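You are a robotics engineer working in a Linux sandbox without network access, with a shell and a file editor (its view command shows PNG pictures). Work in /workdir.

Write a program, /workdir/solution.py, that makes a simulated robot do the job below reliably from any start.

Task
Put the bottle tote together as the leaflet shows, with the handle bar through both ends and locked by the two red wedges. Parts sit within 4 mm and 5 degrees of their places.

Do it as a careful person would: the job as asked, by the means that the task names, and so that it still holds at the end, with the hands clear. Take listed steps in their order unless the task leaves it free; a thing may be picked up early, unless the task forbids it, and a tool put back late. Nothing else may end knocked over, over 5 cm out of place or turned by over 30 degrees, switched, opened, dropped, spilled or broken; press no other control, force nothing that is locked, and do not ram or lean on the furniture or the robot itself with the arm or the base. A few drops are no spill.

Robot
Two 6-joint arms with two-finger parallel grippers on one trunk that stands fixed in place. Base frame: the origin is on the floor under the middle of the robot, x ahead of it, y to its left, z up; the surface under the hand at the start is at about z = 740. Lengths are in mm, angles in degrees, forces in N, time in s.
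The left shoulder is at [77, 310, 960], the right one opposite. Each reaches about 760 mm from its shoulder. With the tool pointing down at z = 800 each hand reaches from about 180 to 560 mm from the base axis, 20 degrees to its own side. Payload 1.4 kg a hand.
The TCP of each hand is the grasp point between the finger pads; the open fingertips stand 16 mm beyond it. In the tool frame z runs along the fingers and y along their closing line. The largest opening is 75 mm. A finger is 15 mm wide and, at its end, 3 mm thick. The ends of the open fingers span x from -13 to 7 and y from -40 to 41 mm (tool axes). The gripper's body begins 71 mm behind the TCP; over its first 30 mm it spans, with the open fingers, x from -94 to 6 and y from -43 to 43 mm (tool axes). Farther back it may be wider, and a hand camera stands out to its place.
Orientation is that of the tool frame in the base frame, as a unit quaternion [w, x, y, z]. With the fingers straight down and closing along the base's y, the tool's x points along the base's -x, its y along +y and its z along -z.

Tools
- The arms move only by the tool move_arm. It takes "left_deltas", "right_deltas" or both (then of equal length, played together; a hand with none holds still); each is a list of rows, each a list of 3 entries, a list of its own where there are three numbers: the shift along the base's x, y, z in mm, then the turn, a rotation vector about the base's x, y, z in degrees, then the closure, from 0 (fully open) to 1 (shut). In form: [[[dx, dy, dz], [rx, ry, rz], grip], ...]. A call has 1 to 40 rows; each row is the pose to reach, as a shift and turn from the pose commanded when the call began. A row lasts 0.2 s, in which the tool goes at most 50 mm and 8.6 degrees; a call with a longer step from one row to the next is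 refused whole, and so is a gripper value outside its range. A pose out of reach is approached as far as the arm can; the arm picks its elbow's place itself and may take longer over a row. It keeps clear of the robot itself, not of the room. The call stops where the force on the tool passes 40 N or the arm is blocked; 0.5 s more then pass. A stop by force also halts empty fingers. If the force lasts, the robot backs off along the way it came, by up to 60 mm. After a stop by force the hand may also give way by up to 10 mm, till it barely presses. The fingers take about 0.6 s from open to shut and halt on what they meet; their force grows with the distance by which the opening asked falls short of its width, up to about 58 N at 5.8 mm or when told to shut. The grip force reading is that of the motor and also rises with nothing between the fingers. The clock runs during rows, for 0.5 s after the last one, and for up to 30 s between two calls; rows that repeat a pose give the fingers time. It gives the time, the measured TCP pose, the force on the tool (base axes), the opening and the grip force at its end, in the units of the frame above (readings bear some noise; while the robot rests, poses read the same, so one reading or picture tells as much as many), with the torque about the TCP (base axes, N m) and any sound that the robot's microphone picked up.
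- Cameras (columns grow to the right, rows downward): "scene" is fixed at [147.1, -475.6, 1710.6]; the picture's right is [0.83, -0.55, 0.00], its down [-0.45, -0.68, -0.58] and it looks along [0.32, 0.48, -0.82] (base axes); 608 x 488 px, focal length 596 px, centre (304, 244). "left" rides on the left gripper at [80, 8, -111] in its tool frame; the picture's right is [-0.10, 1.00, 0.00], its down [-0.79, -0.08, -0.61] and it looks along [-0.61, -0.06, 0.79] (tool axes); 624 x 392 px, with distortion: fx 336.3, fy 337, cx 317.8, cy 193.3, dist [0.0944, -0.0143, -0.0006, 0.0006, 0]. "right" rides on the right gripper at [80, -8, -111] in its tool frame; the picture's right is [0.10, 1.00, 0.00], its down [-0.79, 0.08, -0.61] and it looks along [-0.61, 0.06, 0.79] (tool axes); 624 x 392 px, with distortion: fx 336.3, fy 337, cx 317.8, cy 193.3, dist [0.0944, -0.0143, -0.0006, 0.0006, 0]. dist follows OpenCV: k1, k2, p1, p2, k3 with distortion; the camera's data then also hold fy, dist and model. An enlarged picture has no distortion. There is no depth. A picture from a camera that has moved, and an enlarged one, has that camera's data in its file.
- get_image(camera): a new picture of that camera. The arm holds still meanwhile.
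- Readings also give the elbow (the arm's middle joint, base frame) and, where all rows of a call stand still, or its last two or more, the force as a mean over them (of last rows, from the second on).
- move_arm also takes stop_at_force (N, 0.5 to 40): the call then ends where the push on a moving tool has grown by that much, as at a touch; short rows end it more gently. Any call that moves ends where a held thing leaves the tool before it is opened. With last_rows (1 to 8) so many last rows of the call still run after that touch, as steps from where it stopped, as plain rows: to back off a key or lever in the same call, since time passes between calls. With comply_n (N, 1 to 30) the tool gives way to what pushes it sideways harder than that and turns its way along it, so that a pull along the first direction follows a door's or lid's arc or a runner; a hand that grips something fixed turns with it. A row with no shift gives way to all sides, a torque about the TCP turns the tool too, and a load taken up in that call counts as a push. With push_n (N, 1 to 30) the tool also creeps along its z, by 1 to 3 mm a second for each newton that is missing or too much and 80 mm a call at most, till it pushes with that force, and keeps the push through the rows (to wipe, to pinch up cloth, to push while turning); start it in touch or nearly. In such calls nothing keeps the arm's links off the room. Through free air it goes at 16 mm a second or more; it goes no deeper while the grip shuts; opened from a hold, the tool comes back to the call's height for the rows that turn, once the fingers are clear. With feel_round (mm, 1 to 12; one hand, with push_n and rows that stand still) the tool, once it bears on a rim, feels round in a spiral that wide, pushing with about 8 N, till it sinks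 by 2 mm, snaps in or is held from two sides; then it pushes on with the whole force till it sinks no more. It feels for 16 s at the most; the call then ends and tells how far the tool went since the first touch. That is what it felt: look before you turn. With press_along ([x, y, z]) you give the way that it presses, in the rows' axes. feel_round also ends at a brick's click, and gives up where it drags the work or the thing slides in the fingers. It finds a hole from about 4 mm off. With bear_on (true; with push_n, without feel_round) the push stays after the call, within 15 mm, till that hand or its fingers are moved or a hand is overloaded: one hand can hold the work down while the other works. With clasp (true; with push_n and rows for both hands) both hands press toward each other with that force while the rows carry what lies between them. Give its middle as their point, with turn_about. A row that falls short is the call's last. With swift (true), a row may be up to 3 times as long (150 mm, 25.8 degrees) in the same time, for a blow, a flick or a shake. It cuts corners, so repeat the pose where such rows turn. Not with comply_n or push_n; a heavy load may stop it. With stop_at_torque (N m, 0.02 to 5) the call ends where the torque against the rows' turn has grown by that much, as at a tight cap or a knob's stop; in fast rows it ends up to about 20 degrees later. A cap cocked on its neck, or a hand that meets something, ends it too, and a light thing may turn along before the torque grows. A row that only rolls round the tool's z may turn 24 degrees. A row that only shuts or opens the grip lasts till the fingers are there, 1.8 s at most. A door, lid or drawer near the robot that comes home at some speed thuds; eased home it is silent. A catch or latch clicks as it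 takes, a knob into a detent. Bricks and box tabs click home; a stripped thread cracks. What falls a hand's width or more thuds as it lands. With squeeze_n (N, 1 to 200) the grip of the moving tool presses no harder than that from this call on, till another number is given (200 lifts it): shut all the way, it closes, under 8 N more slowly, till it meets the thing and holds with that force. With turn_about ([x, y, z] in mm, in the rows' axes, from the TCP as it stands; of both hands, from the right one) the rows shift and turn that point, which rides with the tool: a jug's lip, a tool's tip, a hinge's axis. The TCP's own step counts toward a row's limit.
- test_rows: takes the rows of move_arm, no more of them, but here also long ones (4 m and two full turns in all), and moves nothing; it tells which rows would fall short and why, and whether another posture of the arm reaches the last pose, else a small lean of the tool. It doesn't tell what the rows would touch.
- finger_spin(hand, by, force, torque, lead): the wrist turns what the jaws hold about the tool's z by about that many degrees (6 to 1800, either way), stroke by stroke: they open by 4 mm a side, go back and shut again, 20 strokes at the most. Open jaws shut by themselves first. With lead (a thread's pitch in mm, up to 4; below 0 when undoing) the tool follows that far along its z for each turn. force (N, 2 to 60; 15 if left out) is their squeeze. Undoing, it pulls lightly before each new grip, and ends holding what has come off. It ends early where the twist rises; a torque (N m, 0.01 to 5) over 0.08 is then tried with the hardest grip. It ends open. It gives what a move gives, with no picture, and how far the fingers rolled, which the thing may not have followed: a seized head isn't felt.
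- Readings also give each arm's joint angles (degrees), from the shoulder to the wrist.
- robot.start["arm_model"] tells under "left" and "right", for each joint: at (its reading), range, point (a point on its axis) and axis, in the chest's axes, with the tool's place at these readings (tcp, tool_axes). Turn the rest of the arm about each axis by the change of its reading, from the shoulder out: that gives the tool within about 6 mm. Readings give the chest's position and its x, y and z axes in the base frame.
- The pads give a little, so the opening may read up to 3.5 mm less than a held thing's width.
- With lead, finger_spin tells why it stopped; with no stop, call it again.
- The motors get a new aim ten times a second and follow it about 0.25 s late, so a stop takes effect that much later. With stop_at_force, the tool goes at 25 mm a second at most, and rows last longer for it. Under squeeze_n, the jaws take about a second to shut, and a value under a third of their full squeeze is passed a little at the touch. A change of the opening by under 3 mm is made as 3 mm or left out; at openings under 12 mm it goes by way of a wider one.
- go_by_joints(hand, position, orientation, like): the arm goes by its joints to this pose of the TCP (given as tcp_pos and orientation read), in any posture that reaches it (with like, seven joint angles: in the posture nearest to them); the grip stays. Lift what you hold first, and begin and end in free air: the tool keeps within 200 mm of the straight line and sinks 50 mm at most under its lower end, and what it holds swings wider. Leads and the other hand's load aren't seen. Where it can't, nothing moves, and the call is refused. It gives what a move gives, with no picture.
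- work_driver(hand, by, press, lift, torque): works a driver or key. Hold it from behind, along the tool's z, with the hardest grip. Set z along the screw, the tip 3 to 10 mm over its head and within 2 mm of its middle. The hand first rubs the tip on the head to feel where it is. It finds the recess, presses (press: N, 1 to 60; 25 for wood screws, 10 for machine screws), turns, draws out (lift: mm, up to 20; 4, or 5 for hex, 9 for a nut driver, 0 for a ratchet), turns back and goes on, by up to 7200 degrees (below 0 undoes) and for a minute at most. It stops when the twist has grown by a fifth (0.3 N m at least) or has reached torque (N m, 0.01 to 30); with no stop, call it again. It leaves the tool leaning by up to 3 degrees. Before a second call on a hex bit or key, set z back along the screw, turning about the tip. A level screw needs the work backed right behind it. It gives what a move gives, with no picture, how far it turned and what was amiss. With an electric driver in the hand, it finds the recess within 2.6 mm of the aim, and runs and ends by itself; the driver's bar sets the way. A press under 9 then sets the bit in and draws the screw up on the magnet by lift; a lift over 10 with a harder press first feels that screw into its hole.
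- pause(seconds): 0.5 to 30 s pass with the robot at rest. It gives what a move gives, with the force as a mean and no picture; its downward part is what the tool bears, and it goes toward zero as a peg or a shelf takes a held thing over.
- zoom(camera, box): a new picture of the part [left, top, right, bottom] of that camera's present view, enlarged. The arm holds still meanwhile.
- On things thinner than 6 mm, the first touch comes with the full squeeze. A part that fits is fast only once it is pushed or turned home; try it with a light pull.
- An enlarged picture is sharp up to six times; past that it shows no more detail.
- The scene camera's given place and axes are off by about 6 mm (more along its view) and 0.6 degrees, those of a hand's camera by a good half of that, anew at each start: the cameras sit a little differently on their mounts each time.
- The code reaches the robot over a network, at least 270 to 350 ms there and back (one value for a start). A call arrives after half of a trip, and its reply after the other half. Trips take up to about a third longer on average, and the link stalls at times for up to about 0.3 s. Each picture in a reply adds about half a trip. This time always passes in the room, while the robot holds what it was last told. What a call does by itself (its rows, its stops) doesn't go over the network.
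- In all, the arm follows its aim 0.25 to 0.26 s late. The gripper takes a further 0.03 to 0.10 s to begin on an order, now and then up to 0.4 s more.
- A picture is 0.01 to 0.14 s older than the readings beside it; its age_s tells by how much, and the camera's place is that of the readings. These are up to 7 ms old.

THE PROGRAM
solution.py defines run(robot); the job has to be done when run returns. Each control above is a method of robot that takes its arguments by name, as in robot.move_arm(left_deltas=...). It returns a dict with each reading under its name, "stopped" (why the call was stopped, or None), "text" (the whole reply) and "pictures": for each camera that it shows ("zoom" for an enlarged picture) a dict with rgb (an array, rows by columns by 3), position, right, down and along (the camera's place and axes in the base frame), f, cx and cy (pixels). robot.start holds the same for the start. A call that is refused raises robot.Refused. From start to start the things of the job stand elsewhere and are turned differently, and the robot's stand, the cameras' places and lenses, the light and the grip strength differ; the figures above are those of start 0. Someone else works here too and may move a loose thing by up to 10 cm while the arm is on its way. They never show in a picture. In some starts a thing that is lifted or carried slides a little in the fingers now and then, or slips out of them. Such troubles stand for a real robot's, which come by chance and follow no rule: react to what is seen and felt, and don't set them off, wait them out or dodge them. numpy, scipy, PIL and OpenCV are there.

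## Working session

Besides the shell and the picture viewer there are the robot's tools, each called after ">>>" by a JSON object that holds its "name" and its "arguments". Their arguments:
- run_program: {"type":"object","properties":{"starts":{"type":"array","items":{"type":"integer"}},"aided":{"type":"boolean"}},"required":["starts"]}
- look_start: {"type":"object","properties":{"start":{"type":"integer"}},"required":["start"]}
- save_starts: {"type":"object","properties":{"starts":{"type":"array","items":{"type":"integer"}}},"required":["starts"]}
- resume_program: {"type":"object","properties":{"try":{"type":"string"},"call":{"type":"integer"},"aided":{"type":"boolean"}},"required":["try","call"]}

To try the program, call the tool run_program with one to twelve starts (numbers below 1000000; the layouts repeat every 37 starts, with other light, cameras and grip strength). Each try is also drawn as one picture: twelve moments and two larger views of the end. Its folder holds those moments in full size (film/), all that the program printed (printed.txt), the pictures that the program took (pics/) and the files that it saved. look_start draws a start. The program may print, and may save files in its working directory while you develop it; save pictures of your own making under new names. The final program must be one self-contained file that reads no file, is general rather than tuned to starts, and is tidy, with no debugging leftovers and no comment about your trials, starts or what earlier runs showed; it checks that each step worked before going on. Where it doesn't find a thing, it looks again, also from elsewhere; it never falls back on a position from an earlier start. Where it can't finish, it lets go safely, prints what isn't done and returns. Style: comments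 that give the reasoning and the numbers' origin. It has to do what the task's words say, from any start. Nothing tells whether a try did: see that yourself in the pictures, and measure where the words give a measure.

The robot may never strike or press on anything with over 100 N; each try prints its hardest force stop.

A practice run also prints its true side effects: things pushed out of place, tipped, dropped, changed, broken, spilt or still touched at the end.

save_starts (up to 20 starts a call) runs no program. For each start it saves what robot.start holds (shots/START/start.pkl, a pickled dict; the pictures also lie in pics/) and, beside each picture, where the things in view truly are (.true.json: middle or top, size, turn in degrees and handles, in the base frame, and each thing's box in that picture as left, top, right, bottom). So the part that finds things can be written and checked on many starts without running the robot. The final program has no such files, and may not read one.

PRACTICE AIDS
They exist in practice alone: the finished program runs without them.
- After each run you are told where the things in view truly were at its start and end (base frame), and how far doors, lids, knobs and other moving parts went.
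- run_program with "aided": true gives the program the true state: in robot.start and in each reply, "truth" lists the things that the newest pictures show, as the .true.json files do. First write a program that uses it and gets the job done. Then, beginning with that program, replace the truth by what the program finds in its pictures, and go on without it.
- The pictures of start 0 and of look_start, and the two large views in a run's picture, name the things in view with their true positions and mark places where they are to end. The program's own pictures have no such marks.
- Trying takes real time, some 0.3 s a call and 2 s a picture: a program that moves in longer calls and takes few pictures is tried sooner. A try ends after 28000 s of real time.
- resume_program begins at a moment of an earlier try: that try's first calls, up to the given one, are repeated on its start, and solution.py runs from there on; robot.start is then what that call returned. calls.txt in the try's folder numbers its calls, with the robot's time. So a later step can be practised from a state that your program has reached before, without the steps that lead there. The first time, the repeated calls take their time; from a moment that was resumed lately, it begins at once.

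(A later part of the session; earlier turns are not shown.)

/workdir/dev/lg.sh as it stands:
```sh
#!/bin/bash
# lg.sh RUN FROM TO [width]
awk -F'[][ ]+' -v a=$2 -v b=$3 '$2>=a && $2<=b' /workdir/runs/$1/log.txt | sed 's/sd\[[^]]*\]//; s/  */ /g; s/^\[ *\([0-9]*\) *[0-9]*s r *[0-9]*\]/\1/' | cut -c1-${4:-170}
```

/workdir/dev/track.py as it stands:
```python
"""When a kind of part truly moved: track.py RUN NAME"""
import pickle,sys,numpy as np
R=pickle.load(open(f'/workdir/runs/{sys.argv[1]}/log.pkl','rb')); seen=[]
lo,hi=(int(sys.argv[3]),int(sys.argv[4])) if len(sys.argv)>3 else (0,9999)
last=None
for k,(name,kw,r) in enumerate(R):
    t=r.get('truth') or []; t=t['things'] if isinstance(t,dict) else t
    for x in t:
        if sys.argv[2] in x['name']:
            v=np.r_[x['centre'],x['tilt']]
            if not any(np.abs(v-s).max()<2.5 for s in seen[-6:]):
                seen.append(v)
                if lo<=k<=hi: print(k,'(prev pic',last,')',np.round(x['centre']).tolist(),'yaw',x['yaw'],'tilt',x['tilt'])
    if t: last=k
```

```bash
cd /workdir; wc -l src/*.py; ls runs | tail -14; dev/lg.sh 020_start47 28 60 | head -120
```

```text
   248 src/10_geom.py
    53 src/15_kit.py
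   370 src/20_vision.py
    94 src/25_search.py
    74 src/30_kin.py
   209 src/40_arm.py
   118 src/45_jobs.py
   433 src/50_plan.py
   332 src/60_eyes.py
   513 src/70_work.py
  2444 total
019_start50
019_start55
020_start39
020_start41
020_start42
020_start47
020_start48
020_start49
020_start50
020_start51
020_start52
020_start53
020_start54
020_start55
30 spot rail 2 True 13 [ 94.1 -273.1 20. ] yaw 99.7 up [-0.2 -0.1] ERR [ 0.1 -0.1 -0. ] yaw -0.3 truetilt 0
30 stand [470.3 59.9 754.7] floor [-0. -0. -0.] yaw -0.0 up [0. 0.]
30 left errors [ -0.2 -0.2 0.3 -1.5 0.8 2.7 -10.3 6.6 -0.1 1.3 -1.7 -0.6 0.5 0.1 0.1 0. -0. -0. -0. -0. 0. ] tint [0.03, -0.03]
30 right errors [-0.2 0. 0.1 0.8 0.8 2.7 -1.4 5.1 -0.7 -0.1 1.6 -0.3 -0.1 -0.1 0. -0. 0. 0. 0. -0. 0. ] tint [-0.01, -0.01]
30 far end [-15. 255.1 93.6] yaw 0.0 up [ 0. -0.1] ERR [ 0. 0.1 -0.4] yaw 0.0 truetilt 0
30 near end [-15. 319.9 93.6] yaw 0.0 up [0. 0.] ERR [ 0. -0.1 -0.4] yaw 0.0 truetilt 0
30 long divider [ 30. -280. 38.] yaw -90.0 up [-0. -0.] ERR [ 0. -0. -0.] yaw 0.0 truetilt 0
30 short divider [-24.9 190.1 34. ] yaw -0.0 up [ 0. -0.2] ERR [0.1 0.1 0. ] yaw -0.0 truetilt 0
30 rail 1 [ -80. -280. 20.2] yaw -90.0 up [0.1 0. ] ERR [-0. -0. 0.2] yaw -0.0 truetilt 0
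30 rail 2 [ 94.1 -273.1 20. ] yaw 99.7 up [-0.2 -0.1] ERR [ 0.1 -0.1 -0. ] yaw -0.3 truetilt 0
30 bar [ 165.2 -280.4 23.1] yaw -90.0 up [-0.8 0. ] ERR [ 0.2 -0.4 0.1] yaw -0.0 truetilt 0
30 wedge 1 [-70. 385.2 34.9] yaw -0.2 up [-0.1 -0.2] ERR [-0. 0.2 -0.1] yaw -0.2 truetilt 0
30 wedge 2 [ 0.2 384.9 35. ] yaw 0.3 up [-0.1 0.1] ERR [ 0.2 -0.1 0. ] yaw 0.3 truetilt 0
30 end TAKE left near end cost 2.1 act 0.0 at [-29. 0. 98.] z [0.87, 0.0, -0.5] x [-0.5 0. -0.9] open 34 back 60.0
34 look l:196/0.82 s:174/0.84 | near end 118/0.89 w0.72 [-14.9 319.8 93.4] yaw -0.0 up [ 0. -0.] ERR [ 0.1 -0.2 -0.6] yaw -0.0 truetilt 0
38 gripped 11.7 of 12.0 lag [-0.1 -0.2 -0. 0.3 0.2 -0. ]
41 look l:79/0.87 s:179/0.86 | near end 66/0.97 w0.90 [-14. 320. 128.4] yaw 0.1 up [0.1 0.2] ERR [ 1. -1. -1.6] yaw 0.1 truetilt 0
41 lifted near end bottom 34.8
41 end PUT left near end cost 2.1 act 0.0 at [-28. 0. 100.] z [0.87, 0.0, -0.5] x [-0.5 -0. -0.9] open 29 back 60.0
43 PRINT the left arm didn't get where it was sent
43 end PUT left near end cost 5.1 act 0.0 at [-28. 0. 100.] z [0.87, 0.0, -0.5] x [-0.5 -0. -0.9] open 29 back 60.0
45 PRINT the left arm didn't get where it was sent
45 end PUT left near end cost 8.1 act 0.0 at [-28. 0. 100.] z [0.87, 0.0, -0.5] x [-0.5 -0. -0.9] open 29 back 60.0
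47 PRINT the left arm didn't get where it was sent
47 end PASS right near end cost 2.1 act 0.0 at [ 19. 0. 139.] z [-0.94, -0.0, -0.34] x [ 0.3 0. -0.9] open 28 back 60.0
49 watcher [-100.1 -165.2 357. ]
53 look l:64/0.73 r:277/0.78 s:61/0.71 | near end 24/0.26 w0.05 [-151.2 95.7 170.6] yaw -76.4 up [ 9.8 -8.1] ERR [ 7.8 45.7 74.6] yaw -7.4 truetilt 18
53 PRINT the near end can't be made out in the hand
53 end PASS right near end cost 2.5 act 0.0 at [49. 0. 78.] z [-0.77, -0.0, -0.64] x [ 0.6 0. -0.8] open 28 back 75.0
56 watcher [-223. -49.8 530.1]
60 look l:72/0.82 r:301/0.73 s:142/0.60 | near end 68/0.34 w0.19 [-64. 63.8 276.9] yaw -70.3 up [-41.1 -18.1] ERR [-27. -6.2 36.9] yaw 3.7 truetilt 53
60 PRINT the near end can't be made out in the hand
60 end PASS right near end cost 1.9 act 0.0 at [ 19. 0. 107.] z [-0.94, -0.0, -0.34] x [ 0.3 0. -0.9] open 28 back 60.0
```

```bash
cd /workdir; cat src/40_arm.py
```

```text
class Trouble(Exception):
    """A step didn't go as planned; the caller takes stock and tries again."""


class DeadEnd(Exception):
    """There is nothing left to try."""


class Arm(Frame):
    """One arm.  As a frame it is the true pose of the tool in the world.

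    The readings are up to 6 degrees off.  Most of that is explained by constant errors, which a Kalman
    filter learns from the pictures of the hand's camera; the rest holds only near the last picture."""

    OFFSETS, SHOULDER, MOUNT, REST = slice(0, 6), slice(6, 9), slice(9, 15), slice(15, 21)
    SPREAD = np.r_[0.8, 0.6, 1, 3, 1.5, 3, 12, 6, 6, [3.5] * 3, [0.4] * 3, [1.6] * 3, [0.4] * 3]
    LEVERS = np.array([8, 8, 6, 4, 3.5, 3])  # about how many mm the hand and its load move per degree of a joint
    # Measured between aims and readings: a joint gives by so many degrees per N m of a load, and its friction
    # leaves it so many degrees behind.
    GIVE = np.array([0.8, 0.8, 0.9, 5.5, 5.5, 5.5])
    FRICTION = np.array([0.12, 0.34, 0.36, 0.36, 0.25, 0.25])

    def __init__(self, robot, side, stand):
        super().__init__(pivot=(0, 0, -100))
        self.robot, self.side, self.stand = robot, side, stand
        self.errors, self.cover = np.zeros(21), np.diag(self.SPREAD ** 2)
        self.load, self.reading = None, None
        self.drag = np.zeros(6)  # from -1 to 1: the way that each joint last moved
        self.lag = np.zeros(6)   # by how much the joints fall short beyond what give and friction explain
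        self._read(robot.start)
        self.aim, self.wanted, self.asked = self.reading, self.angles, self.opening
        picture = robot.start["pictures"][side]
        self.mount = inv(self.reading) @ placement(picture)
        self.camera = Camera(side, self.mount, self, picture)
        self.bodies = [Body(side, solid, parent=self) for solid in FINGERS + [PALM] + LIMBS]
        self.refresh()
        self.sighted = False  # whether its camera has been placed by a picture since the last long move

    def _read(self, reply):
        w, x, y, z = reply[self.side + "_orientation"]
        self.reading = pose(reply[self.side + "_tcp_pos"], Rotation.from_quat([x, y, z, w]).as_matrix())
        self.opening = reply[self.side + "_opening"]
        # The joint readings are given to a tenth of a degree only; the pose gives the angles more finely.
        self.angles = angles_for(SHOULDERS[self.side], self.reading)
        if np.isnan(self.angles).any():
            swing, shoulder, _, elbow, pitch, yaw, roll = reply[self.side + "_joint angles"]
            self.angles = np.array([-swing, shoulder, elbow - 90, pitch, yaw - 90, -roll])

    @property
    def empty(self):
        """Whether the fingers have got to where they were told; any part holds them off by 4.5 mm or more."""
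        return abs(self.opening - self.asked) < 3

    def refresh(self):
        self.T = self.links(self.angles)[-1]
        self.camera.local = moved(self.mount, self.errors[self.MOUNT])
        for body, (_, T) in zip(self.bodies, self.shape(self.angles, self.opening)):
            body.T = T

    def links(self, angles, errors=None):
        """True poses of the joints and the tool for angles as read."""
        errors = self.errors if errors is None else errors
        poses = [self.stand @ T for T in chain(SHOULDERS[self.side] + errors[self.SHOULDER], angles + errors[self.OFFSETS])]
        return poses[:-1] + [poses[-1] @ pose(*errors[self.REST].reshape(2, 3))]

    def angles_for(self, T):
        """The angles that would be read with the tool truly at T."""
        T = inv(self.stand) @ T @ inv(pose(*self.errors[self.REST].reshape(2, 3)))
        return angles_for(SHOULDERS[self.side] + self.errors[self.SHOULDER], T) - self.errors[self.OFFSETS]

    def shape(self, angles, opening):
        poses = self.links(angles)
        return hand_at(poses[-1], opening) + list(zip(LIMBS, poses[1:4]))

    def _view_slopes(self):
        """How the camera moves, as a step of this frame, per unit of each error."""
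        now, *nudged = [self.links(self.angles, errors)[-1] @ moved(self.mount, errors[self.MOUNT])
                        for errors in self.errors + 0.01 * np.eye(22, 21, -1)]
        return np.array([step_between(now, T, self.centre) for T in nudged]).T / 0.01

    def doubt(self):
        """The covariance of the camera's pose as the filter expects it, as a step of this frame."""
        slopes = self._view_slopes()
        return slopes @ self.cover @ slopes.T

    def learn(self, cover):
        """Take in that a fit has put the camera where it is now, with this covariance."""
        seen, load = self.camera.T, self.load and self.load.T
        self.refresh()
        slopes = self._view_slopes()
        prior = slopes @ self.cover @ slopes.T
        gain = self.cover @ slopes.T @ inv(prior)
        self.cover = self.cover - gain @ (prior - cover) @ gain.T
        for _ in range(3):
            self.errors = self.errors + gain @ step_between(self.camera.T, seen, self.centre)
            self.refresh()
        if self.load:
            self.load.T = load
        self._forget(6)
        self.sighted = True

    def distrust(self, factor):
        """The pictures put the hand much farther off than the filter expects."""
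        self.cover[self.REST, self.REST] += np.diag(factor * self.SPREAD[self.REST]) ** 2

    def _forget(self, travel):
        """What the model misses is alike over about 200 mm of travel."""
        keep = np.ones(21)
        keep[self.REST] = np.exp(-travel / 200)
        self.cover = self.cover * np.outer(keep, keep) + np.diag((1 - keep ** 2) * self.SPREAD ** 2)
        return keep

    def aim_for(self, angles):
        """The command with which the soft joints come to rest at these angles."""
        return chain(SHOULDERS[self.side], angles + self.sag(angles) + self.FRICTION * self.drag + self.lag)[-1]

    def move(self, angles=(), opening=None, rest=0):
        """Run through the joint angles, one to a row; then stay for rest rows."""
        self.asked = self.asked if opening is None else opening
        if np.isnan(angles).any():
            raise Trouble(f"the {self.side} arm can't reach there")
        aims = [self.aim]
        for last, row in zip([self.angles, *angles], angles):
            self.drag += (np.sign(row - last) - self.drag) * (1 - np.exp(-np.abs(row - last) / 0.25))
            self.wanted = row
            aim = self.aim_for(row)
            step = step_between(aims[-1], aim)
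            # A row may go 50 mm and 8.6 degrees.
            aims += between(aims[-1], aim, 1 + int(max(np.linalg.norm(step[:3]) / 45, np.linalg.norm(step[3:]) / 8)))
        aims = aims[1:] + [aims[-1]] * rest
        for batch in np.array_split(aims, 1 + (len(aims) - 1) // 40):
            steps = [step_between(self.aim, aim).round(3).tolist() for aim in batch]
            rows = [[step[:3], step[3:], float(np.clip(1 - self.asked / WIDE_OPEN, 0, 1))] for step in steps]
            try:
                reply = self.robot.move_arm(**{self.side + "_deltas": rows})
            except self.robot.Refused as refusal:
                raise Trouble(f"a move of the {self.side} arm was refused: {refusal}") from refusal
            before, self.aim = self.angles, batch[-1]
            self._read(reply)
            travel = np.linalg.norm((self.angles - before) * self.LEVERS)
            self.errors = self.errors * self._forget(travel)
            self.sighted &= travel < 1
            self.refresh()
            if reply["stopped"] or "out of reach" in reply["text"]:
                # The command now stands about where the arm does.
                self.aim, self.lag = self.reading, np.zeros(6)
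            if self.load and self.empty:
                self.load.lost = True
                self.let_go()
                raise Trouble("the part slipped out of the fingers")
            if reply["stopped"] or "out of reach" in reply["text"]:
                raise Trouble(f"the {self.side} arm was stopped: {reply['stopped'] or 'out of reach'}")

    @property
    def strayed(self):
        """Whether the hand is well beyond the 6 mm and 1.5 degrees by which it may miss its goal in free air."""
        return np.linalg.norm(step_between(self.links(self.wanted)[-1], self.T) * (1, 1, 1, 5, 5, 5)) > 16

    def fly(self, rows, opening):
        """Move through what should be free air."""
        rows, self.lag = np.array([self.angles, *rows]), np.zeros(6)
        if self.strayed:
            # Nothing holds the hand off, so the robot's command isn't where the sum of all rows would put it.
            self.aim = self.aim_for(self.angles)
        self.move(rows[1:], opening, rest=2)
        if self.strayed:
            reached = np.linalg.norm((rows - self.angles) * self.LEVERS, axis=1).argmin()
            self.move(rows[max(reached - 5, 0):][::-1], rest=2)
            raise Trouble(f"the {self.side} arm didn't get where it was sent")

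    def slide(self, poses, pace=6, rest=1):
        """Take the tool on straight lines through true poses, at pace mm a row."""
        path = [self.T]
        for T in poses:
            step = step_between(path[-1], T)
            path += between(path[-1], T, 1 + int(np.linalg.norm(step * (1, 1, 1, 2, 2, 2)) / pace))
        self.move(self.angles_for(np.array(path[1:])), rest=rest)

    def sag(self, angles):
        """How far the joints give under the load."""
        if not self.load:
            return 0
        poses = chain(np.zeros(3), angles)
        middle = apply(poses[-1] @ self.load.local, self.load.solid.filling.mean(0))
        levers = [np.cross(middle - T[:3, 3], Z) @ T[:3, :3] @ axis for T, axis in zip(poses, JOINT_AXES)]
        return self.GIVE * levers * self.load.solid.weight / 1000

    def allow_for_lag(self, share=0.25):
        """After a move through free air: the next one will fall short in much the same way."""
        self.lag = np.clip(self.lag + share * (self.wanted - self.angles), -0.8, 0.8)

    @contextmanager
    def imagined_at(self, angles):
        real, self.angles = self.angles, angles
        self.refresh()
        yield
        self.angles = real
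        self.refresh()

    def hold(self, part):
        self.load = part
        part.ride_on(self)

    def let_go(self):
        if self.load.parent is self:
            self.load.ride_on(None)
        self.load = None
```

```bash
cd /workdir; export OMP_NUM_THREADS=1; python3 dev/t46.py 020_start47 34 50; python3 dev/t47.py 020_start47 34 50; python3 dev/track.py 020_start47 "tote end" 34 60 | head -30
```

```text
35 left 3 [-2.3 -0.4 -1.9 -0.1  0.2 -0.4] [-19.2, -7.1, 0.0, 158.0, -28.1, 72.7, -7.8] None ["left joints allow a turn about the tool's z of: [110.0, -130.0]"]
36 left 6 [-2.4  0.1 -1.5 -0.2  0.2 -0.3] [-16.8, 5.7, 0.0, 152.9, -36.2, 74.9, -5.9] None ["left joints allow a turn about the tool's z of: [110.0, -120.0]"]
37 left 3 [-1.7 -0.4 -1.3 -0.1  0.  -0.2] [-16.0, 9.1, 0.0, 150.9, -37.8, 75.6, -5.5] None ["left joints allow a turn about the tool's z of: [110.0, -120.0]"]
38 left 3 [-0.3  0.3 -0.5 -0.1  0.2 -0.2] [-16.0, 9.1, 0.0, 150.5, -37.4, 75.5, -5.5] None ["left joints allow a turn about the tool's z of: [110.0, -120.0]"]
39 left 7 [ -7.4  -2.  -11.5  -0.6   2.2  -0.1] [-15.9, 0.5, 0.0, 147.3, -25.7, 75.8, -5.3] None ["left joints allow a turn about the tool's z of: [110.0, -120.0]"]
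42 left 30 [18.7 12.1 39.5  0.3 -6.8  4.4] [50.8, 29.4, 0.0, 97.8, -0.8, 139.3, 32.0] None ["left joints allow a turn about the tool's z of: [150.0, -80.0]"]
43 left 9 [ -4.4   1.1 -13.3   1.3   2.2   0.2] [31.9, 19.2, 0.0, 108.5, -8.7, 119.0, 14.5] None ["left joints allow a turn about the tool's z of: [130.0, -100.0]"]
44 left 9 [14.7  2.7 33.4 -1.9 -5.6  2.8] [51.1, 29.6, 0.0, 98.1, -0.9, 136.8, 33.8] None ["left joints allow a turn about the tool's z of: [150.0, -80.0]"]
45 left 8 [ -5.    1.4 -13.3   1.5   2.1  -0.1] [34.9, 21.0, 0.0, 107.5, -7.4, 121.1, 17.2] None ["left joints allow a turn about the tool's z of: [130.0, -100.0]"]
46 left 9 [16.5  2.2 37.5 -2.1 -6.   2.7] [51.0, 29.4, 0.0, 97.9, -1.1, 136.8, 33.4] None ["left joints allow a turn about the tool's z of: [150.0, -80.0]"]
47 left 9 [ -4.6   1.7 -14.4   1.3   2.1  -0.3] [36.0, 21.8, 0.0, 107.1, -7.0, 121.9, 18.3] None ["left joints allow a turn about the tool's z of: [140.0, -100.0]"]
48 left 23 [-0.6  2.  -6.3  1.3  0.6  0.3] [7.0, -1.3, 0.0, 132.2, 24.2, 32.3, -35.9] None ["left joints allow a turn about the tool's z of: [80.0, -160.0]"]
49 right 23 [-0.1 -1.1  0.4 -0.  -0.3 -0.1] [17.9, 38.9, 0.0, 79.8, 69.9, 21.4, 52.6] None ["right joints allow a turn about the tool's z of: [60.0, -180.0]"]
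35 left aim [ 19.   -7.   67.7 -28.2 -16.7   7.4] read-aim [ 0.3 -0.   0.3  0.1 -0.6  0.4]
36 left aim [ 16.5   5.7  62.5 -36.2 -14.5   5.7] read-aim [ 0.4 -0.1  0.3  0.1 -0.6  0.2]
37 left aim [ 15.8   9.1  60.6 -37.7 -14.    5.3] read-aim [ 0.2  0.   0.4 -0.3 -0.3  0.1]
38 left aim [ 15.8   9.1  60.6 -37.7 -14.    5.3] read-aim [ 0.2  0.1 -0.2  0.4 -0.4  0.1]
39 left aim [ 15.8  -0.1  56.7 -26.9 -14.1   5.2] read-aim [ 0.1  0.6  0.7  1.  -0.1  0.1]
42 left aim [-51.5  31.7   8.7   2.   43.1 -34.7] read-aim [ 0.7 -2.2 -1.  -2.9  6.4  2.7]
43 left aim [-31.8  18.3  18.6 -10.7  28.7 -14.2] read-aim [-0.2  0.9 -0.   1.8  0.3 -0.3]
44 left aim [-51.5  31.6   8.8   2.3  43.  -35.2] read-aim [ 0.4 -2.  -0.7 -3.2  3.9  1.3]
45 left aim [-34.7  20.2  17.1  -8.8  31.1 -17.2] read-aim [-0.2  0.8  0.3  1.5  0.1 -0.1]
46 left aim [-51.5  31.6   8.8   2.3  43.  -35.2] read-aim [ 0.5 -2.2 -1.  -3.5  3.8  1.8]
47 left aim [-35.9  20.9  16.8  -8.3  32.  -18.2] read-aim [-0.1  0.9  0.4  1.2 -0.2 -0. ]
48 left aim [ -6.8  -1.8  42.   24.  -59.1  35.7] read-aim [-0.1  0.6  0.2  0.2  1.3  0.3]
49 right aim [ 18.1  39.3 -10.6  70.2  68.8  52.6] read-aim [-0.1 -0.3  0.3 -0.2 -0.1 -0.1]
39 (prev pic 38 ) [460.0, 371.0, 885.0] yaw 0.0 tilt 0
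42 (prev pic 41 ) [498.0, -28.0, 871.0] yaw 7.0 tilt 5
43 (prev pic 42 ) [552.0, 91.0, 890.0] yaw 1.0 tilt 9
44 (prev pic 43 ) [501.0, -41.0, 867.0] yaw 5.0 tilt 2
45 (prev pic 44 ) [546.0, 69.0, 875.0] yaw 0.0 tilt 6
46 (prev pic 45 ) [504.0, -42.0, 867.0] yaw 4.0 tilt 2
46 (prev pic 45 ) [460.0, 305.0, 849.0] yaw 0.0 tilt 0
47 (prev pic 46 ) [545.0, 61.0, 871.0] yaw 0.0 tilt 4
48 (prev pic 47 ) [316.0, 100.0, 851.0] yaw -69.0 tilt 17
55 (prev pic 54 ) [438.0, 120.0, 995.0] yaw -74.0 tilt 54
```

```bash
cd /workdir; cat src/70_work.py
```

```text
# ---------------------------------------------------------------------------
# The work.
# ---------------------------------------------------------------------------

class Assembly(Bench):
    def __init__(self, robot):
        super().__init__(robot)
        self.grasps, self.missing = {}, set()  # the grasps of each solid; the parts that a search hasn't found

    # -- planning -------------------------------------------------------------

    def ways_to_take(self, part, in_joint):
        """Straight up and, where the arm is too short for that, with the part rolled over by the closing fingers."""
        without = self.obstacles(part)
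        obstacles = (self.obstacles(), without)
        if in_joint:
            return [Action(part, [part.T], obstacles, (22, 11), 0)]
        actions = []
        for roll in (0, 7, -7, 14, -14, 21, -21, 28, -28, 35, -35):
            T = moved(part.T, np.r_[0, 0, 0, roll * part.T[:3, 0]], part.centre)
            T = shifted(T, Z * (bottom(part.solid, part.T) - bottom(part.solid, T)))
            if roll and (part.solid not in (RAIL, BAR) or without.gap([(part.solid, shifted(T, 2 * Z))], 1) < -1):
                continue
            lift = next((lift for lift in (25, 35, 50, 70, 100) if without.gap([(part.solid, shifted(T, lift * Z))], 12) >= 12), 130)
            path = [shifted(T, Z * lift * share) for share in (0, 0.5, 1)]
            actions.append(Action(part, path, obstacles, (22, 11), abs(roll) / 7))
        return actions

    def ways_to_drag(self, part):
        """The straight ways along which the part can slide that end where it has the most and the best grasps."""
        without, actions = self.obstacles(part), []
        obstacles = (self.obstacles(), without)
        grasps = [self.grasps[part.solid]] + ([Grasps.in_notches(part.solid)] if part.solid in NOTCHES else [])

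        def free(T):
            return without.gap([(part.solid, shifted(T, 3 * Z))], 1) > -1

        for heading in Rotation.from_euler("Z", np.arange(0, 360, 15)[:, None], degrees=True).apply(X):
            path = list(takewhile(free, (shifted(part.T, mm * heading) for mm in range(0, 161, 10))))
            for count in range(len(path), 2, -5):
                *_, end = takewhile(free, (shifted(path[count - 1], -mm * Z) for mm in range(0, 100, 3)))
                take = Action(part, [shifted(end, 3 * Z), shifted(end, 40 * Z)], obstacles, (22,), 0)
                ease = sum(np.exp(-Options(arm, kind, [take]).guess / 3).sum() for arm in self.arms for kind in grasps)
                actions.append(Action(part, path[:count], obstacles, (0,), count / 5 - 2 * np.log(ease + 1e-3)))
        return sorted(actions, key=lambda action: action.cost)[:12]

    def ways_to_put(self, job, part):
        without, actions = self.obstacles(part), []
        for way in [way for way in job.ways if way.holds(part)] or job.ways:
            with_part = Obstacles(without.placed + [(job.solid, way.at(way.stop))])
            path = [way.at(left) for left in way.stations(way.stop, way.start, 25)]
            actions.append(Action(part, path, (with_part, without), (16, 9), way.cost, way))
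        return actions

    def plan(self, job, parts, holder=None):
        """The next grip towards the job's end: (grip,) to take a part up or put it in, or two and their meeting."""
        if job.solid not in self.grasps:
            self.grasps[job.solid] = Grasps.of(job.solid)
        grasps, best = self.grasps[job.solid].shunning(job.failed), (np.inf, None)
        for part in parts:
            to_put, in_joint = self.ways_to_put(job, part), job.holds(part)
            putting = [Options(arm, grasps, to_put) for arm in self.arms]
            if holder:
                held = Grasps.held_by(holder).shunning(job.failed)
                firsts = [held.grip(holder, 0, 0)]
                if not held.inside:
                    grip = Options(holder, held, to_put, degrees=0.5, mm=-1).grip(0)
                    best = (grip.cost, (grip,))
            else:
                to_take = self.ways_to_take(part, in_joint)
                taking = [Options(arm, grasps, to_take) for arm in self.arms]
                for pair in zip(taking, putting):
                    cost, grip = one_hand_plan(*pair, best[0])
                    best = (cost, (grip,)) if grip else best
            # Below this cost no relay could be cheaper; and a part in its joints is only pushed home.
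            if best[0] > HANDOVER_COST + (4 if holder else 8) and not in_joint:
                if not holder:
                    if job.solid in NOTCHES:
                        notches = Grasps.in_notches(job.solid).shunning(job.failed)
                        taking += [Options(arm, notches, to_take[:1], mm=0.3) for arm in self.arms]
                    firsts = [grip for options in taking for grip in options.shortlist(36)]
                lasts = [grip for options in putting for grip in options.shortlist(16)]
                plain = RANDOM.permutation(np.flatnonzero(grasps.costs < 0.3))[:16]
                spares = [grasps.grip(arm, index, 1) for arm in self.arms for index in plain]
                cost, relay = relay_plan(job.solid, firsts, lasts, spares, self.obstacles(part), best[0])
                best = (cost, relay if holder else relay[:1]) if relay else best
        return best[1] if np.isfinite(best[0]) else None

    # -- taking ---------------------------------------------------------------

    def in_fingers(self, arm, scale=1):
        return doubt_about(arm.T, IN_FINGERS * scale ** 2, arm.load.centre)

    def see_load(self, arms, around=None, scale=1.5, thorough=True):
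        """Measure how the first arm's load lies in its fingers."""
        arm, part, believed = arms[0], arms[0].load, arms[0].load.local
        around = ball(part.centre, part.solid.radius + 30) if around is None else around
        if not self.shown(part, self.look(arms, around, part, self.in_fingers(arm, scale), thorough)):
            part.local = believed
            raise Trouble(f"the {part.name} can't be made out in the hand")

    def see_load_from_aside(self, arm):
        self.see_load([arm, *self.post_watcher(arm, [arm.angles], arm.angles, arm.load.centre)])

    def check_grasp(self, arm, grasp, room):
        """room: how far the hand's body may be from where the planned grasp puts it."""
        if np.abs(apply(inv(arm.load.local), PALM.corners) - apply(grasp, PALM.corners)).max() > room:
            raise Trouble(f"the {arm.load.name} has slid in the fingers")

    def reach_for(self, grip, part, hand, arms, spread):
        """Look at the part from where the hand stands back, and go in to hand, the tool's pose in the part's frame."""
        arm, believed = grip.arm, part.T
        around = np.vstack([ball(apply(part.T, hand[:3, 3]), 100), apply(part.T, part.solid.corners)])
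        if not self.shown(part, self.look(arms, around, part, spread, thorough=True)):
            part.T, part.lost = believed, part.parent is None
            raise Trouble(f"the {part.name} isn't where it was")
        if np.abs(misplacement(part, believed)).max() > 12:
            raise Trouble(f"the {part.name} has moved")
        for by in (grip.back - 8, 12, 0, 0):
            goal = backed(part.T @ hand, by)
            if np.linalg.norm(step_between(arm.T, goal)[:3]) > 1.2:
                arm.slide([goal], pace=8)
                arm.allow_for_lag()

    def go_to(self, grip):
        """Bring the hand to the beginning of an action on a part that lies about."""
        arm, part, hand = grip.arm, grip.action.part, grip.action.path[0] @ grip.grasp
        self.park(self.other(arm))
        self.travel(arm, arm.angles_for(backed(hand, grip.back)), grip.opening)
        self.reach_for(grip, part, inv(part.T) @ hand, [arm], LYING)

    def shut(self, grip, part):
        arm = grip.arm
        # Told to shut, or to go 6 mm farther than they can, the fingers press with their full force.
        arm.move(opening=grip.width + 7 if grip.inside else 0, rest=3)
        if arm.empty or not -4.5 < arm.opening - grip.width < 3.5:
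            opening = arm.opening
            self.withdraw(grip)
            raise Trouble(f"the fingers shut to {opening:.0f} mm on a width of {grip.width:.0f} mm")
        part.T = arm.T @ inv(grip.grasp)
        arm.hold(part)

    def withdraw(self, grip, right_by=np.zeros(3)):
        """Take the strain off the arm, open the fingers and draw them back.

        right_by: the way that the barely open fingertips go first, to stand a leaning part upright."""
        arm = grip.arm
        if arm.load:
            arm.let_go()
        arm.lag = np.zeros(6)
        arm.move([arm.angles], rest=1)
        if np.linalg.norm(right_by) > 3:
            arm.move(opening=grip.width + 7, rest=2)
            # Swinging about the wrist takes no more reach.
            wrist = arm.links(arm.angles)[3][:3, 3]
            lever = arm.T[:3, 3] - wrist
            arm.slide([moved(arm.T, np.r_[0, 0, 0, np.degrees(np.cross(lever, right_by) / (lever @ lever))], wrist)], pace=3, rest=2)
        arm.move(opening=grip.opening, rest=2)
        clear = next((by for by in np.arange(grip.back, 0, -8) if leeway(arm.angles_for(backed(arm.T, by))) > 0), 0)
        arm.slide([backed(arm.T, clear)], pace=8)

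    def take_up(self, grip):
        """Lift a part and see that it has come along: one that slips now falls back and is caught higher up."""
        arm, part, lift = grip.arm, grip.action.part, grip.action.path[-1][2, 3] - grip.action.path[0][2, 3]
        self.go_to(grip)
        self.shut(grip, part)
        if not lift:
            return
        ground = part.T
        arm.slide([shifted(arm.T, lift * Z)])
        try:
            self.see_load([arm])
        except Trouble:
            self.see_load_from_aside(arm)
        risen = bottom(part.solid, part.T) - bottom(part.solid, ground)
        if risen < lift / 2:
            # It is still in its holder, where it can safely be let go.
            arm.slide([shifted(arm.T, (ground @ inv(part.local) - arm.T)[2, 3] * Z)])
            self.withdraw(grip)
            part.T = ground
            raise Trouble(f"the {part.name} has slid in the fingers")
        if risen < lift - 5:
            arm.slide([shifted(arm.T, (lift - risen) * Z)])

    def hand_over(self, giver, taker, meeting):
        part, giver, taker = giver.arm.load, giver.in_the_air(), taker.in_the_air()
        self.park(taker.arm)
        self.travel(giver.arm, giver.arm.angles_for(meeting @ giver.grasp))
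        # Face to face, both hands will see a plate edge-on; so the taker first has a look from the side.
        self.see_load_from_aside(giver.arm)
        self.check_grasp(giver.arm, giver.grasp, 14)
        self.travel(taker.arm, taker.arm.angles_for(backed(part.T @ taker.grasp)), taker.opening)
        self.reach_for(taker, part, taker.grasp, self.arms, self.in_fingers(giver.arm))
        self.shut(taker, part)
        self.withdraw(giver)
        self.park(giver.arm)

    def lay_down(self, arm):
        """Put the load on the bare table in front of the board, as flat as the grasp allows."""
        part, obstacles, actions = arm.load, self.obstacles(arm.load), []
        for upright, yaw, y in product(UPRIGHTS, (0, 45), (-240, -80, 80, 240)):
            T = pose(turn=yaw * Z) @ pose(turn=upright) @ pose(-part.solid.centre)
            height = -bottom(part.solid, T)
            T = shifted(T, (-195, y, TABLE.corners[:, 2].max() + height + 1))
            if obstacles.gap([(part.solid, T)], 1) > 0:
                actions.append(Action(part, [T, shifted(T, 30 * Z)], (obstacles, obstacles), (16,), height / 5))
        grip = Options(arm, Grasps.held_by(arm), actions).grip(0)
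        if not grip.action:
            raise Trouble(f"there is no place to lay the {part.name} down")
        self.park(self.other(arm))
        self.travel(arm, arm.angles_for(grip.action.path[1] @ grip.grasp))
        arm.slide([grip.action.path[0] @ grip.grasp])
        part.lost = True
        self.withdraw(grip)

    def drag(self, part):
        """Draw a part that can't be grasped to where it can, with the shut fingertips pressed on its top."""
        actions, tips = self.ways_to_drag(part), Grasps.on_top(part)
        grips = [grip for arm in self.arms if actions for grip in Options(arm, tips, actions).shortlist(1)]
        if grips:
            grip = min(grips, key=lambda grip: grip.cost)
            arm, path = grip.arm, grip.action.path
            self.go_to(grip)
            part.lost = True
            # 10 mm beyond the touch, the soft arm presses with some 2 N.  That and the friction bend it aside
            # by as much again, so the command is made to lead the fingertips.
            start, lead = arm.T, np.zeros(3)
            for T, down in [(path[0], 6), (path[0], 10)] + [(T, 13) for T in path + path[-1:]]:
                goal = shifted(start, T[:3, 3] - path[0][:3, 3])
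                arm.move(np.linspace(arm.wanted, arm.angles_for(shifted(goal, lead - down * Z)), 4)[1:], rest=1)
                lead = np.clip(lead + 0.8 * (goal - arm.T)[:3, 3] * (1, 1, 0), -30, 30)
            arm.slide([shifted(goal, 8 * Z)])
            self.withdraw(grip)
        part.lost = True

    # -- putting in -----------------------------------------------------------

    def mate(self, solid, point):
        return min((body for body in [self.floor] + [job.part for job in self.jobs] if body and body.solid is solid),
                   key=lambda body: np.linalg.norm(body.centre - point))

    def drift(self, job):
        """The shift and yaw that take the job's seat to where its mates really are."""
        middle, rows, offsets = job.seats[0][:3, 3], [0.1 * np.eye(3)], [np.zeros(3)]
        for solid, point, axes in job.joints:
            mate = self.mate(solid, point)
            seats = next((other.seats for other in self.jobs if other.part is mate), [np.eye(4)])
            seat = max(seats, key=lambda seat: seat[:3, 0] @ mate.T[:3, 0])
            offset = apply(mate.T @ inv(seat), point) - point
            rows.append([[*axis[:2], np.radians(np.cross(point - middle, axis)[2])] for axis in axes])
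            offsets.append(np.dot(axes, offset))
        x, y, yaw = np.linalg.lstsq(np.vstack(rows), np.concatenate(offsets), rcond=None)[0]
        return moved(np.eye(4), np.array([x, y, 0, 0, 0, yaw]), middle)

    def put_in(self, job, grip):
        arm, way, part = grip.arm, grip.action.way, grip.arm.load
        if not way.holds(part):
            self.park(self.other(arm))
            self.travel(arm, arm.angles_for(way.at(way.start) @ grip.grasp))
        insertion = Insertion(self, job, arm, way)
        try:
            insertion.run()
        except Trouble:
            if arm.load:
                insertion.retreat()
            raise
        seat, across = self.drift(job) @ way.seat, arm.T[:3, 1]
        pinched = apply(inv(part.local), 10 * Z)
        self.withdraw(grip, across * (across @ (apply(seat, pinched) - apply(part.T, pinched))))
        fit = self.look(insertion.arms, insertion.around(0), part, doubt((1.5, 1.5, 1 + way.stop), 2))
        part.lost = not (self.shown(part, fit) and self.sits(part, job))
        # The parts before it may have been disturbed.
        for other in self.jobs:
            if other.part and not self.sits(other.part, other):
                other.part.lost = True

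    def sits(self, part, job):
        """Within 3 mm and 3.5 degrees, which leaves some of the 4 and 5 allowed for what the pictures may be off."""
        step = self.to_seat(part, job)
        return part.parent is None and np.linalg.norm(step[:3]) < 3 and np.linalg.norm(step[3:]) < 3.5

    def loose(self, job):
        return [part for part in self.parts if part.solid is job.solid and part not in self.seated]

    def take_stock(self):
        """Search for what is lost and tick off what is in its place; the first job that isn't done, if any."""
        for part in self.parts:
            # A loaded hand can't search and hides much, so only the tote's own parts are looked for meanwhile.
            urgent = not self.holder or any(job.part is part for job in self.jobs)
            if part.lost and urgent and part not in self.missing and not self.find(part):
                self.missing.add(part)
        for job in self.jobs:
            job.part = next((part for part in self.bodies if part.solid is job.solid and self.sits(part, job)), None)
        job = next((job for job in self.jobs if not job.part), None)
        # What hid a missing part may have gone into the tote by the time that it is needed.
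        if job and not self.holder and all(part.lost for part in self.loose(job)) and not any(map(self.find, self.loose(job))):
            raise DeadEnd(f"the {job.name} is nowhere to be seen")
        return job

    def step(self, job):
        """Take up, pass on or put in a part for the job."""
        holder, loose = self.holder, [part for part in self.loose(job) if not part.lost]
        if holder and holder.load not in loose:
            return self.lay_down(holder)
        parts = [holder.load] if holder else list(filter(job.holds, loose)) or loose
        plan = self.plan(job, parts, holder)
        if not plan:
            print(f"there is no grasp that gets the {job.name} to its place")
            return self.lay_down(holder) if holder else self.drag(parts[RANDOM.integers(len(parts))])
        try:
            if not holder:
                self.take_up(*plan)
            elif len(plan) == 1:
                self.put_in(job, *plan)
            else:
                self.hand_over(*plan)
        except Trouble:
            if not any(part.lost for part in parts):
                job.failed.append(plan[:2][-1].grasp)
            raise

    def inspect(self):
        """Look the finished tote over from both sides."""
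        for arm in self.arms:
            self.park(self.other(arm))
            self.overview(arm, 100 * Z)

    def assemble(self):
        steps, surveyed, inspected = Counter(), False, False
        for _ in range(120):
            try:
                if not surveyed:
                    self.survey()
                    surveyed = True
                job = self.take_stock()
                if not job and inspected:
                    return
                steps[job] += 1
                if job and steps[job] > 16:  # a job takes two to four
                    raise DeadEnd(f"the {job.name} couldn't be put in")
                inspected = not job
                self.step(job) if job else self.inspect()
            except Trouble as trouble:
                print(trouble)
        raise DeadEnd("too much went wrong")


class Insertion:
    """Takes a held part along its way, looking after every step.

    Each small move ends about 0.5 mm off by chance, and the joints allow 0.75 mm.  So the part is lined up
    just before each gate and tried; where it doesn't pass, it is lifted and tried again.  It is never dragged,
    as the parts that it meets stand loose.  The arm is so soft that a miss presses with 1 or 2 N only."""

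    def __init__(self, assembly, job, arm, way):
        self.assembly, self.job, self.arm, self.way, self.part = assembly, job, arm, way, arm.load
        self.mates = list({assembly.mate(solid, point) for solid, point, _ in job.joints} - {assembly.floor})
        self.arms, self.watched = [arm], None  # those whose cameras look on, and the gate that they are set for
        self.grasp, self.misses, self.nudge = inv(self.part.local), 0, 0

    def around(self, left):
        """Points that take in the joints that the part is in or about to enter, and as much of it as is near them."""
        joints = np.array([point for _, point, _ in self.job.joints], float)
        gaps = self.part.solid.distance(apply(inv(self.way.at(left)), joints))
        joints = joints[gaps < gaps.min() + 80]
        corners, middle = apply(self.way.at(left), self.part.solid.corners), joints.mean(0)
        return np.vstack([ball(point, 45) for point in joints] + [middle + np.clip(corners - middle, -110, 110)])

    def goal(self, left):
        return self.assembly.drift(self.job) @ self.way.at(left)

    @property
    def left(self):
        """The distance that the part's most backward corner still has to go."""
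        about = -misplacement(self.part, self.goal(0)).mean(0) @ self.way.heading
        return about - (misplacement(self.part, self.goal(about)) @ self.way.heading).min()

    @property
    def lean(self):
        """How far the mates have been pushed along the way."""
        return (self.goal(0) - self.assembly.floor.T @ self.way.at(0))[:3, 3] @ self.way.heading

    @property
    def astray(self):
        """How far to the side of its way the part's leading end is."""
        heading, off = self.way.heading, misplacement(self.part, self.goal(self.left))
        ahead = apply(self.part.T, self.part.solid.corners) @ heading
        return np.abs((off - np.outer(off @ heading, heading))[ahead > ahead.max() - 22]).max()

    def measure(self, scale=0.4, thorough=False):
        self.assembly.see_load(self.arms, self.around(self.left), scale, thorough)
        self.assembly.check_grasp(self.arm, self.grasp, 20)

    def advance(self, *stops, aside=np.zeros(3)):
        """Go along the way till these distances are left, one after another."""
        stations = [self.left]
        for stop in stops:
            stations += self.way.stations(stations[-1], stop, 5 if abs(stations[-1] - stop) > 15 else 2)[1:]
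        self.arm.slide([shifted(self.goal(left), aside) @ inv(self.part.local) for left in stations[1:]])

    def retreat(self):
        if self.left < self.way.gates[0]:
            self.advance(self.way.start)
        else:
            self.arm.slide([shifted(self.arm.T, -10 * self.way.heading)])

    def scatter(self):
        """After a few misses the pictures are suspect, and the aim is scattered more and more."""
        return np.cross(self.way.heading, RANDOM.normal(size=3)) * min(0.12 * self.misses, 1.2)

    def post_watcher(self, gate, elsewhere=False):
        way, arm = self.way, self.arm

        def angles(left, by=0):
            return arm.angles_for(backed(way.at(left) @ inv(self.part.local), by))

        sweep = [angles(left) for left in way.stations(way.start, way.stop, 40)] + [angles(way.stop, BACK)]
        if leeway(angles(gate + 3)) > -5:
            self.arms = [arm] + self.assembly.post_watcher(arm, [row for row in sweep if leeway(row) > -5], angles(gate + 3),
                                                           self.around(gate).mean(0), self.mates, elsewhere)
        self.watched = gate

    def circle(self, gate):
        """The floor stands firm in its frame, so a part may bear on it lightly and circle till it drops in."""
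        share = np.linspace(0, 1, 34)
        radius = min(1.5 + 0.25 * self.misses, 3) * np.sin(np.pi * share)
        asides = radius[:, None] * np.c_[np.cos(25 * share), np.sin(25 * share), 0 * share]
        lefts = gate + np.interp(share, (0, 0.12, 0.85, 1), (2, -2, -4, -6))
        self.arm.slide([shifted(self.goal(left), aside) @ inv(self.part.local) for left, aside in zip(lefts, asides)])

    def try_gate(self, gate):
        """Try up to three times, by the readings alone, to get 6 mm past a gate; else end 3 mm before it."""
        for _ in range(3):
            if self.astray > 1.5 or self.left < gate + 1.5:
                self.advance(gate + 3)
            if self.mates:
                self.advance(gate + 2, gate - 6, aside=self.scatter())
            else:
                self.circle(gate)
            if self.left < gate - 2.5:
                return
            self.misses += 1
        self.advance(gate + 3)

    def push_home(self):
        """Push a little beyond the stop; whether the part is there.  The more pushes it has withstood, the
        more of what seems to be left is put down to the pictures."""
        stop = self.way.stop
        if self.misses and self.left > stop + 3:
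            self.advance(self.left + 3)
        self.advance(stop - min(3 + self.misses, 7), aside=self.scatter())
        self.measure()
        self.misses += 1
        return self.left < stop + min(1 + 0.75 * self.misses, 3.25)

    def centre(self):
        """Bring the bar a step nearer to lying evenly in upright ends; whether it does.

        The least friction takes the ends' tops along by some 7 mm.  So the bar is first centred in the leaning
        ends and then drawn back together with them.  Where it sticks, it is nudged harder and harder."""
        before, near = self.left, min(1 + 0.06 * self.misses, 1.5)
        if abs(before) > near:
            self.advance(-self.nudge, 0)
        else:
            self.advance(self.lean)
        self.measure()
        self.misses += 1
        stuck = abs(before) > near and self.left / before > 0.5
        self.nudge = np.clip(self.nudge + 0.8 * self.left, -9, 9) if stuck else 0
        return abs(self.left) < near and abs(self.lean) < 1.5 * near

    def run(self):
        way, stage = self.way, None
        self.post_watcher(way.gates[-1] if self.left < way.gates[-1] + 100 else way.gates[0])
        self.measure(1.5, thorough=True)
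        for _ in range(30):
            left, missed = self.left, self.misses
            gate = next((gate for gate in way.gates if gate < left + 2.5), None)
            self.misses, stage = self.misses if gate == stage else 0, gate
            if self.misses > 15:
                break
            if gate is None:
                if self.push_home() if way.bottoms else self.centre():
                    return
                continue
            if abs(gate - self.watched) > 100:
                self.post_watcher(gate)
            if left > gate + 10:
                self.advance(max(gate + 5, left - 50))
                self.arm.allow_for_lag()
            else:
                self.try_gate(gate)
            # Six misses in a row are hardly chance: look from somewhere else.
            suspect = self.misses // 6 > missed // 6
            if suspect:
                self.post_watcher(gate, elsewhere=True)
            self.measure(1.5 if suspect else 0.4, thorough=suspect)
        raise Trouble(f"the {self.job.name} doesn't go in")


def run(robot):
    assembly = Assembly(robot)
    try:
        assembly.assemble()
    except DeadEnd as reason:
        print(f"Not finished: {reason}.  Still to go in:", ", ".join(job.name for job in assembly.jobs if not job.part))
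    for arm in sorted(assembly.arms, key=lambda arm: not arm.load):
        try:
            if arm.load:
                assembly.lay_down(arm)
            assembly.park(arm)
        except Trouble as trouble:
            print(trouble)
```

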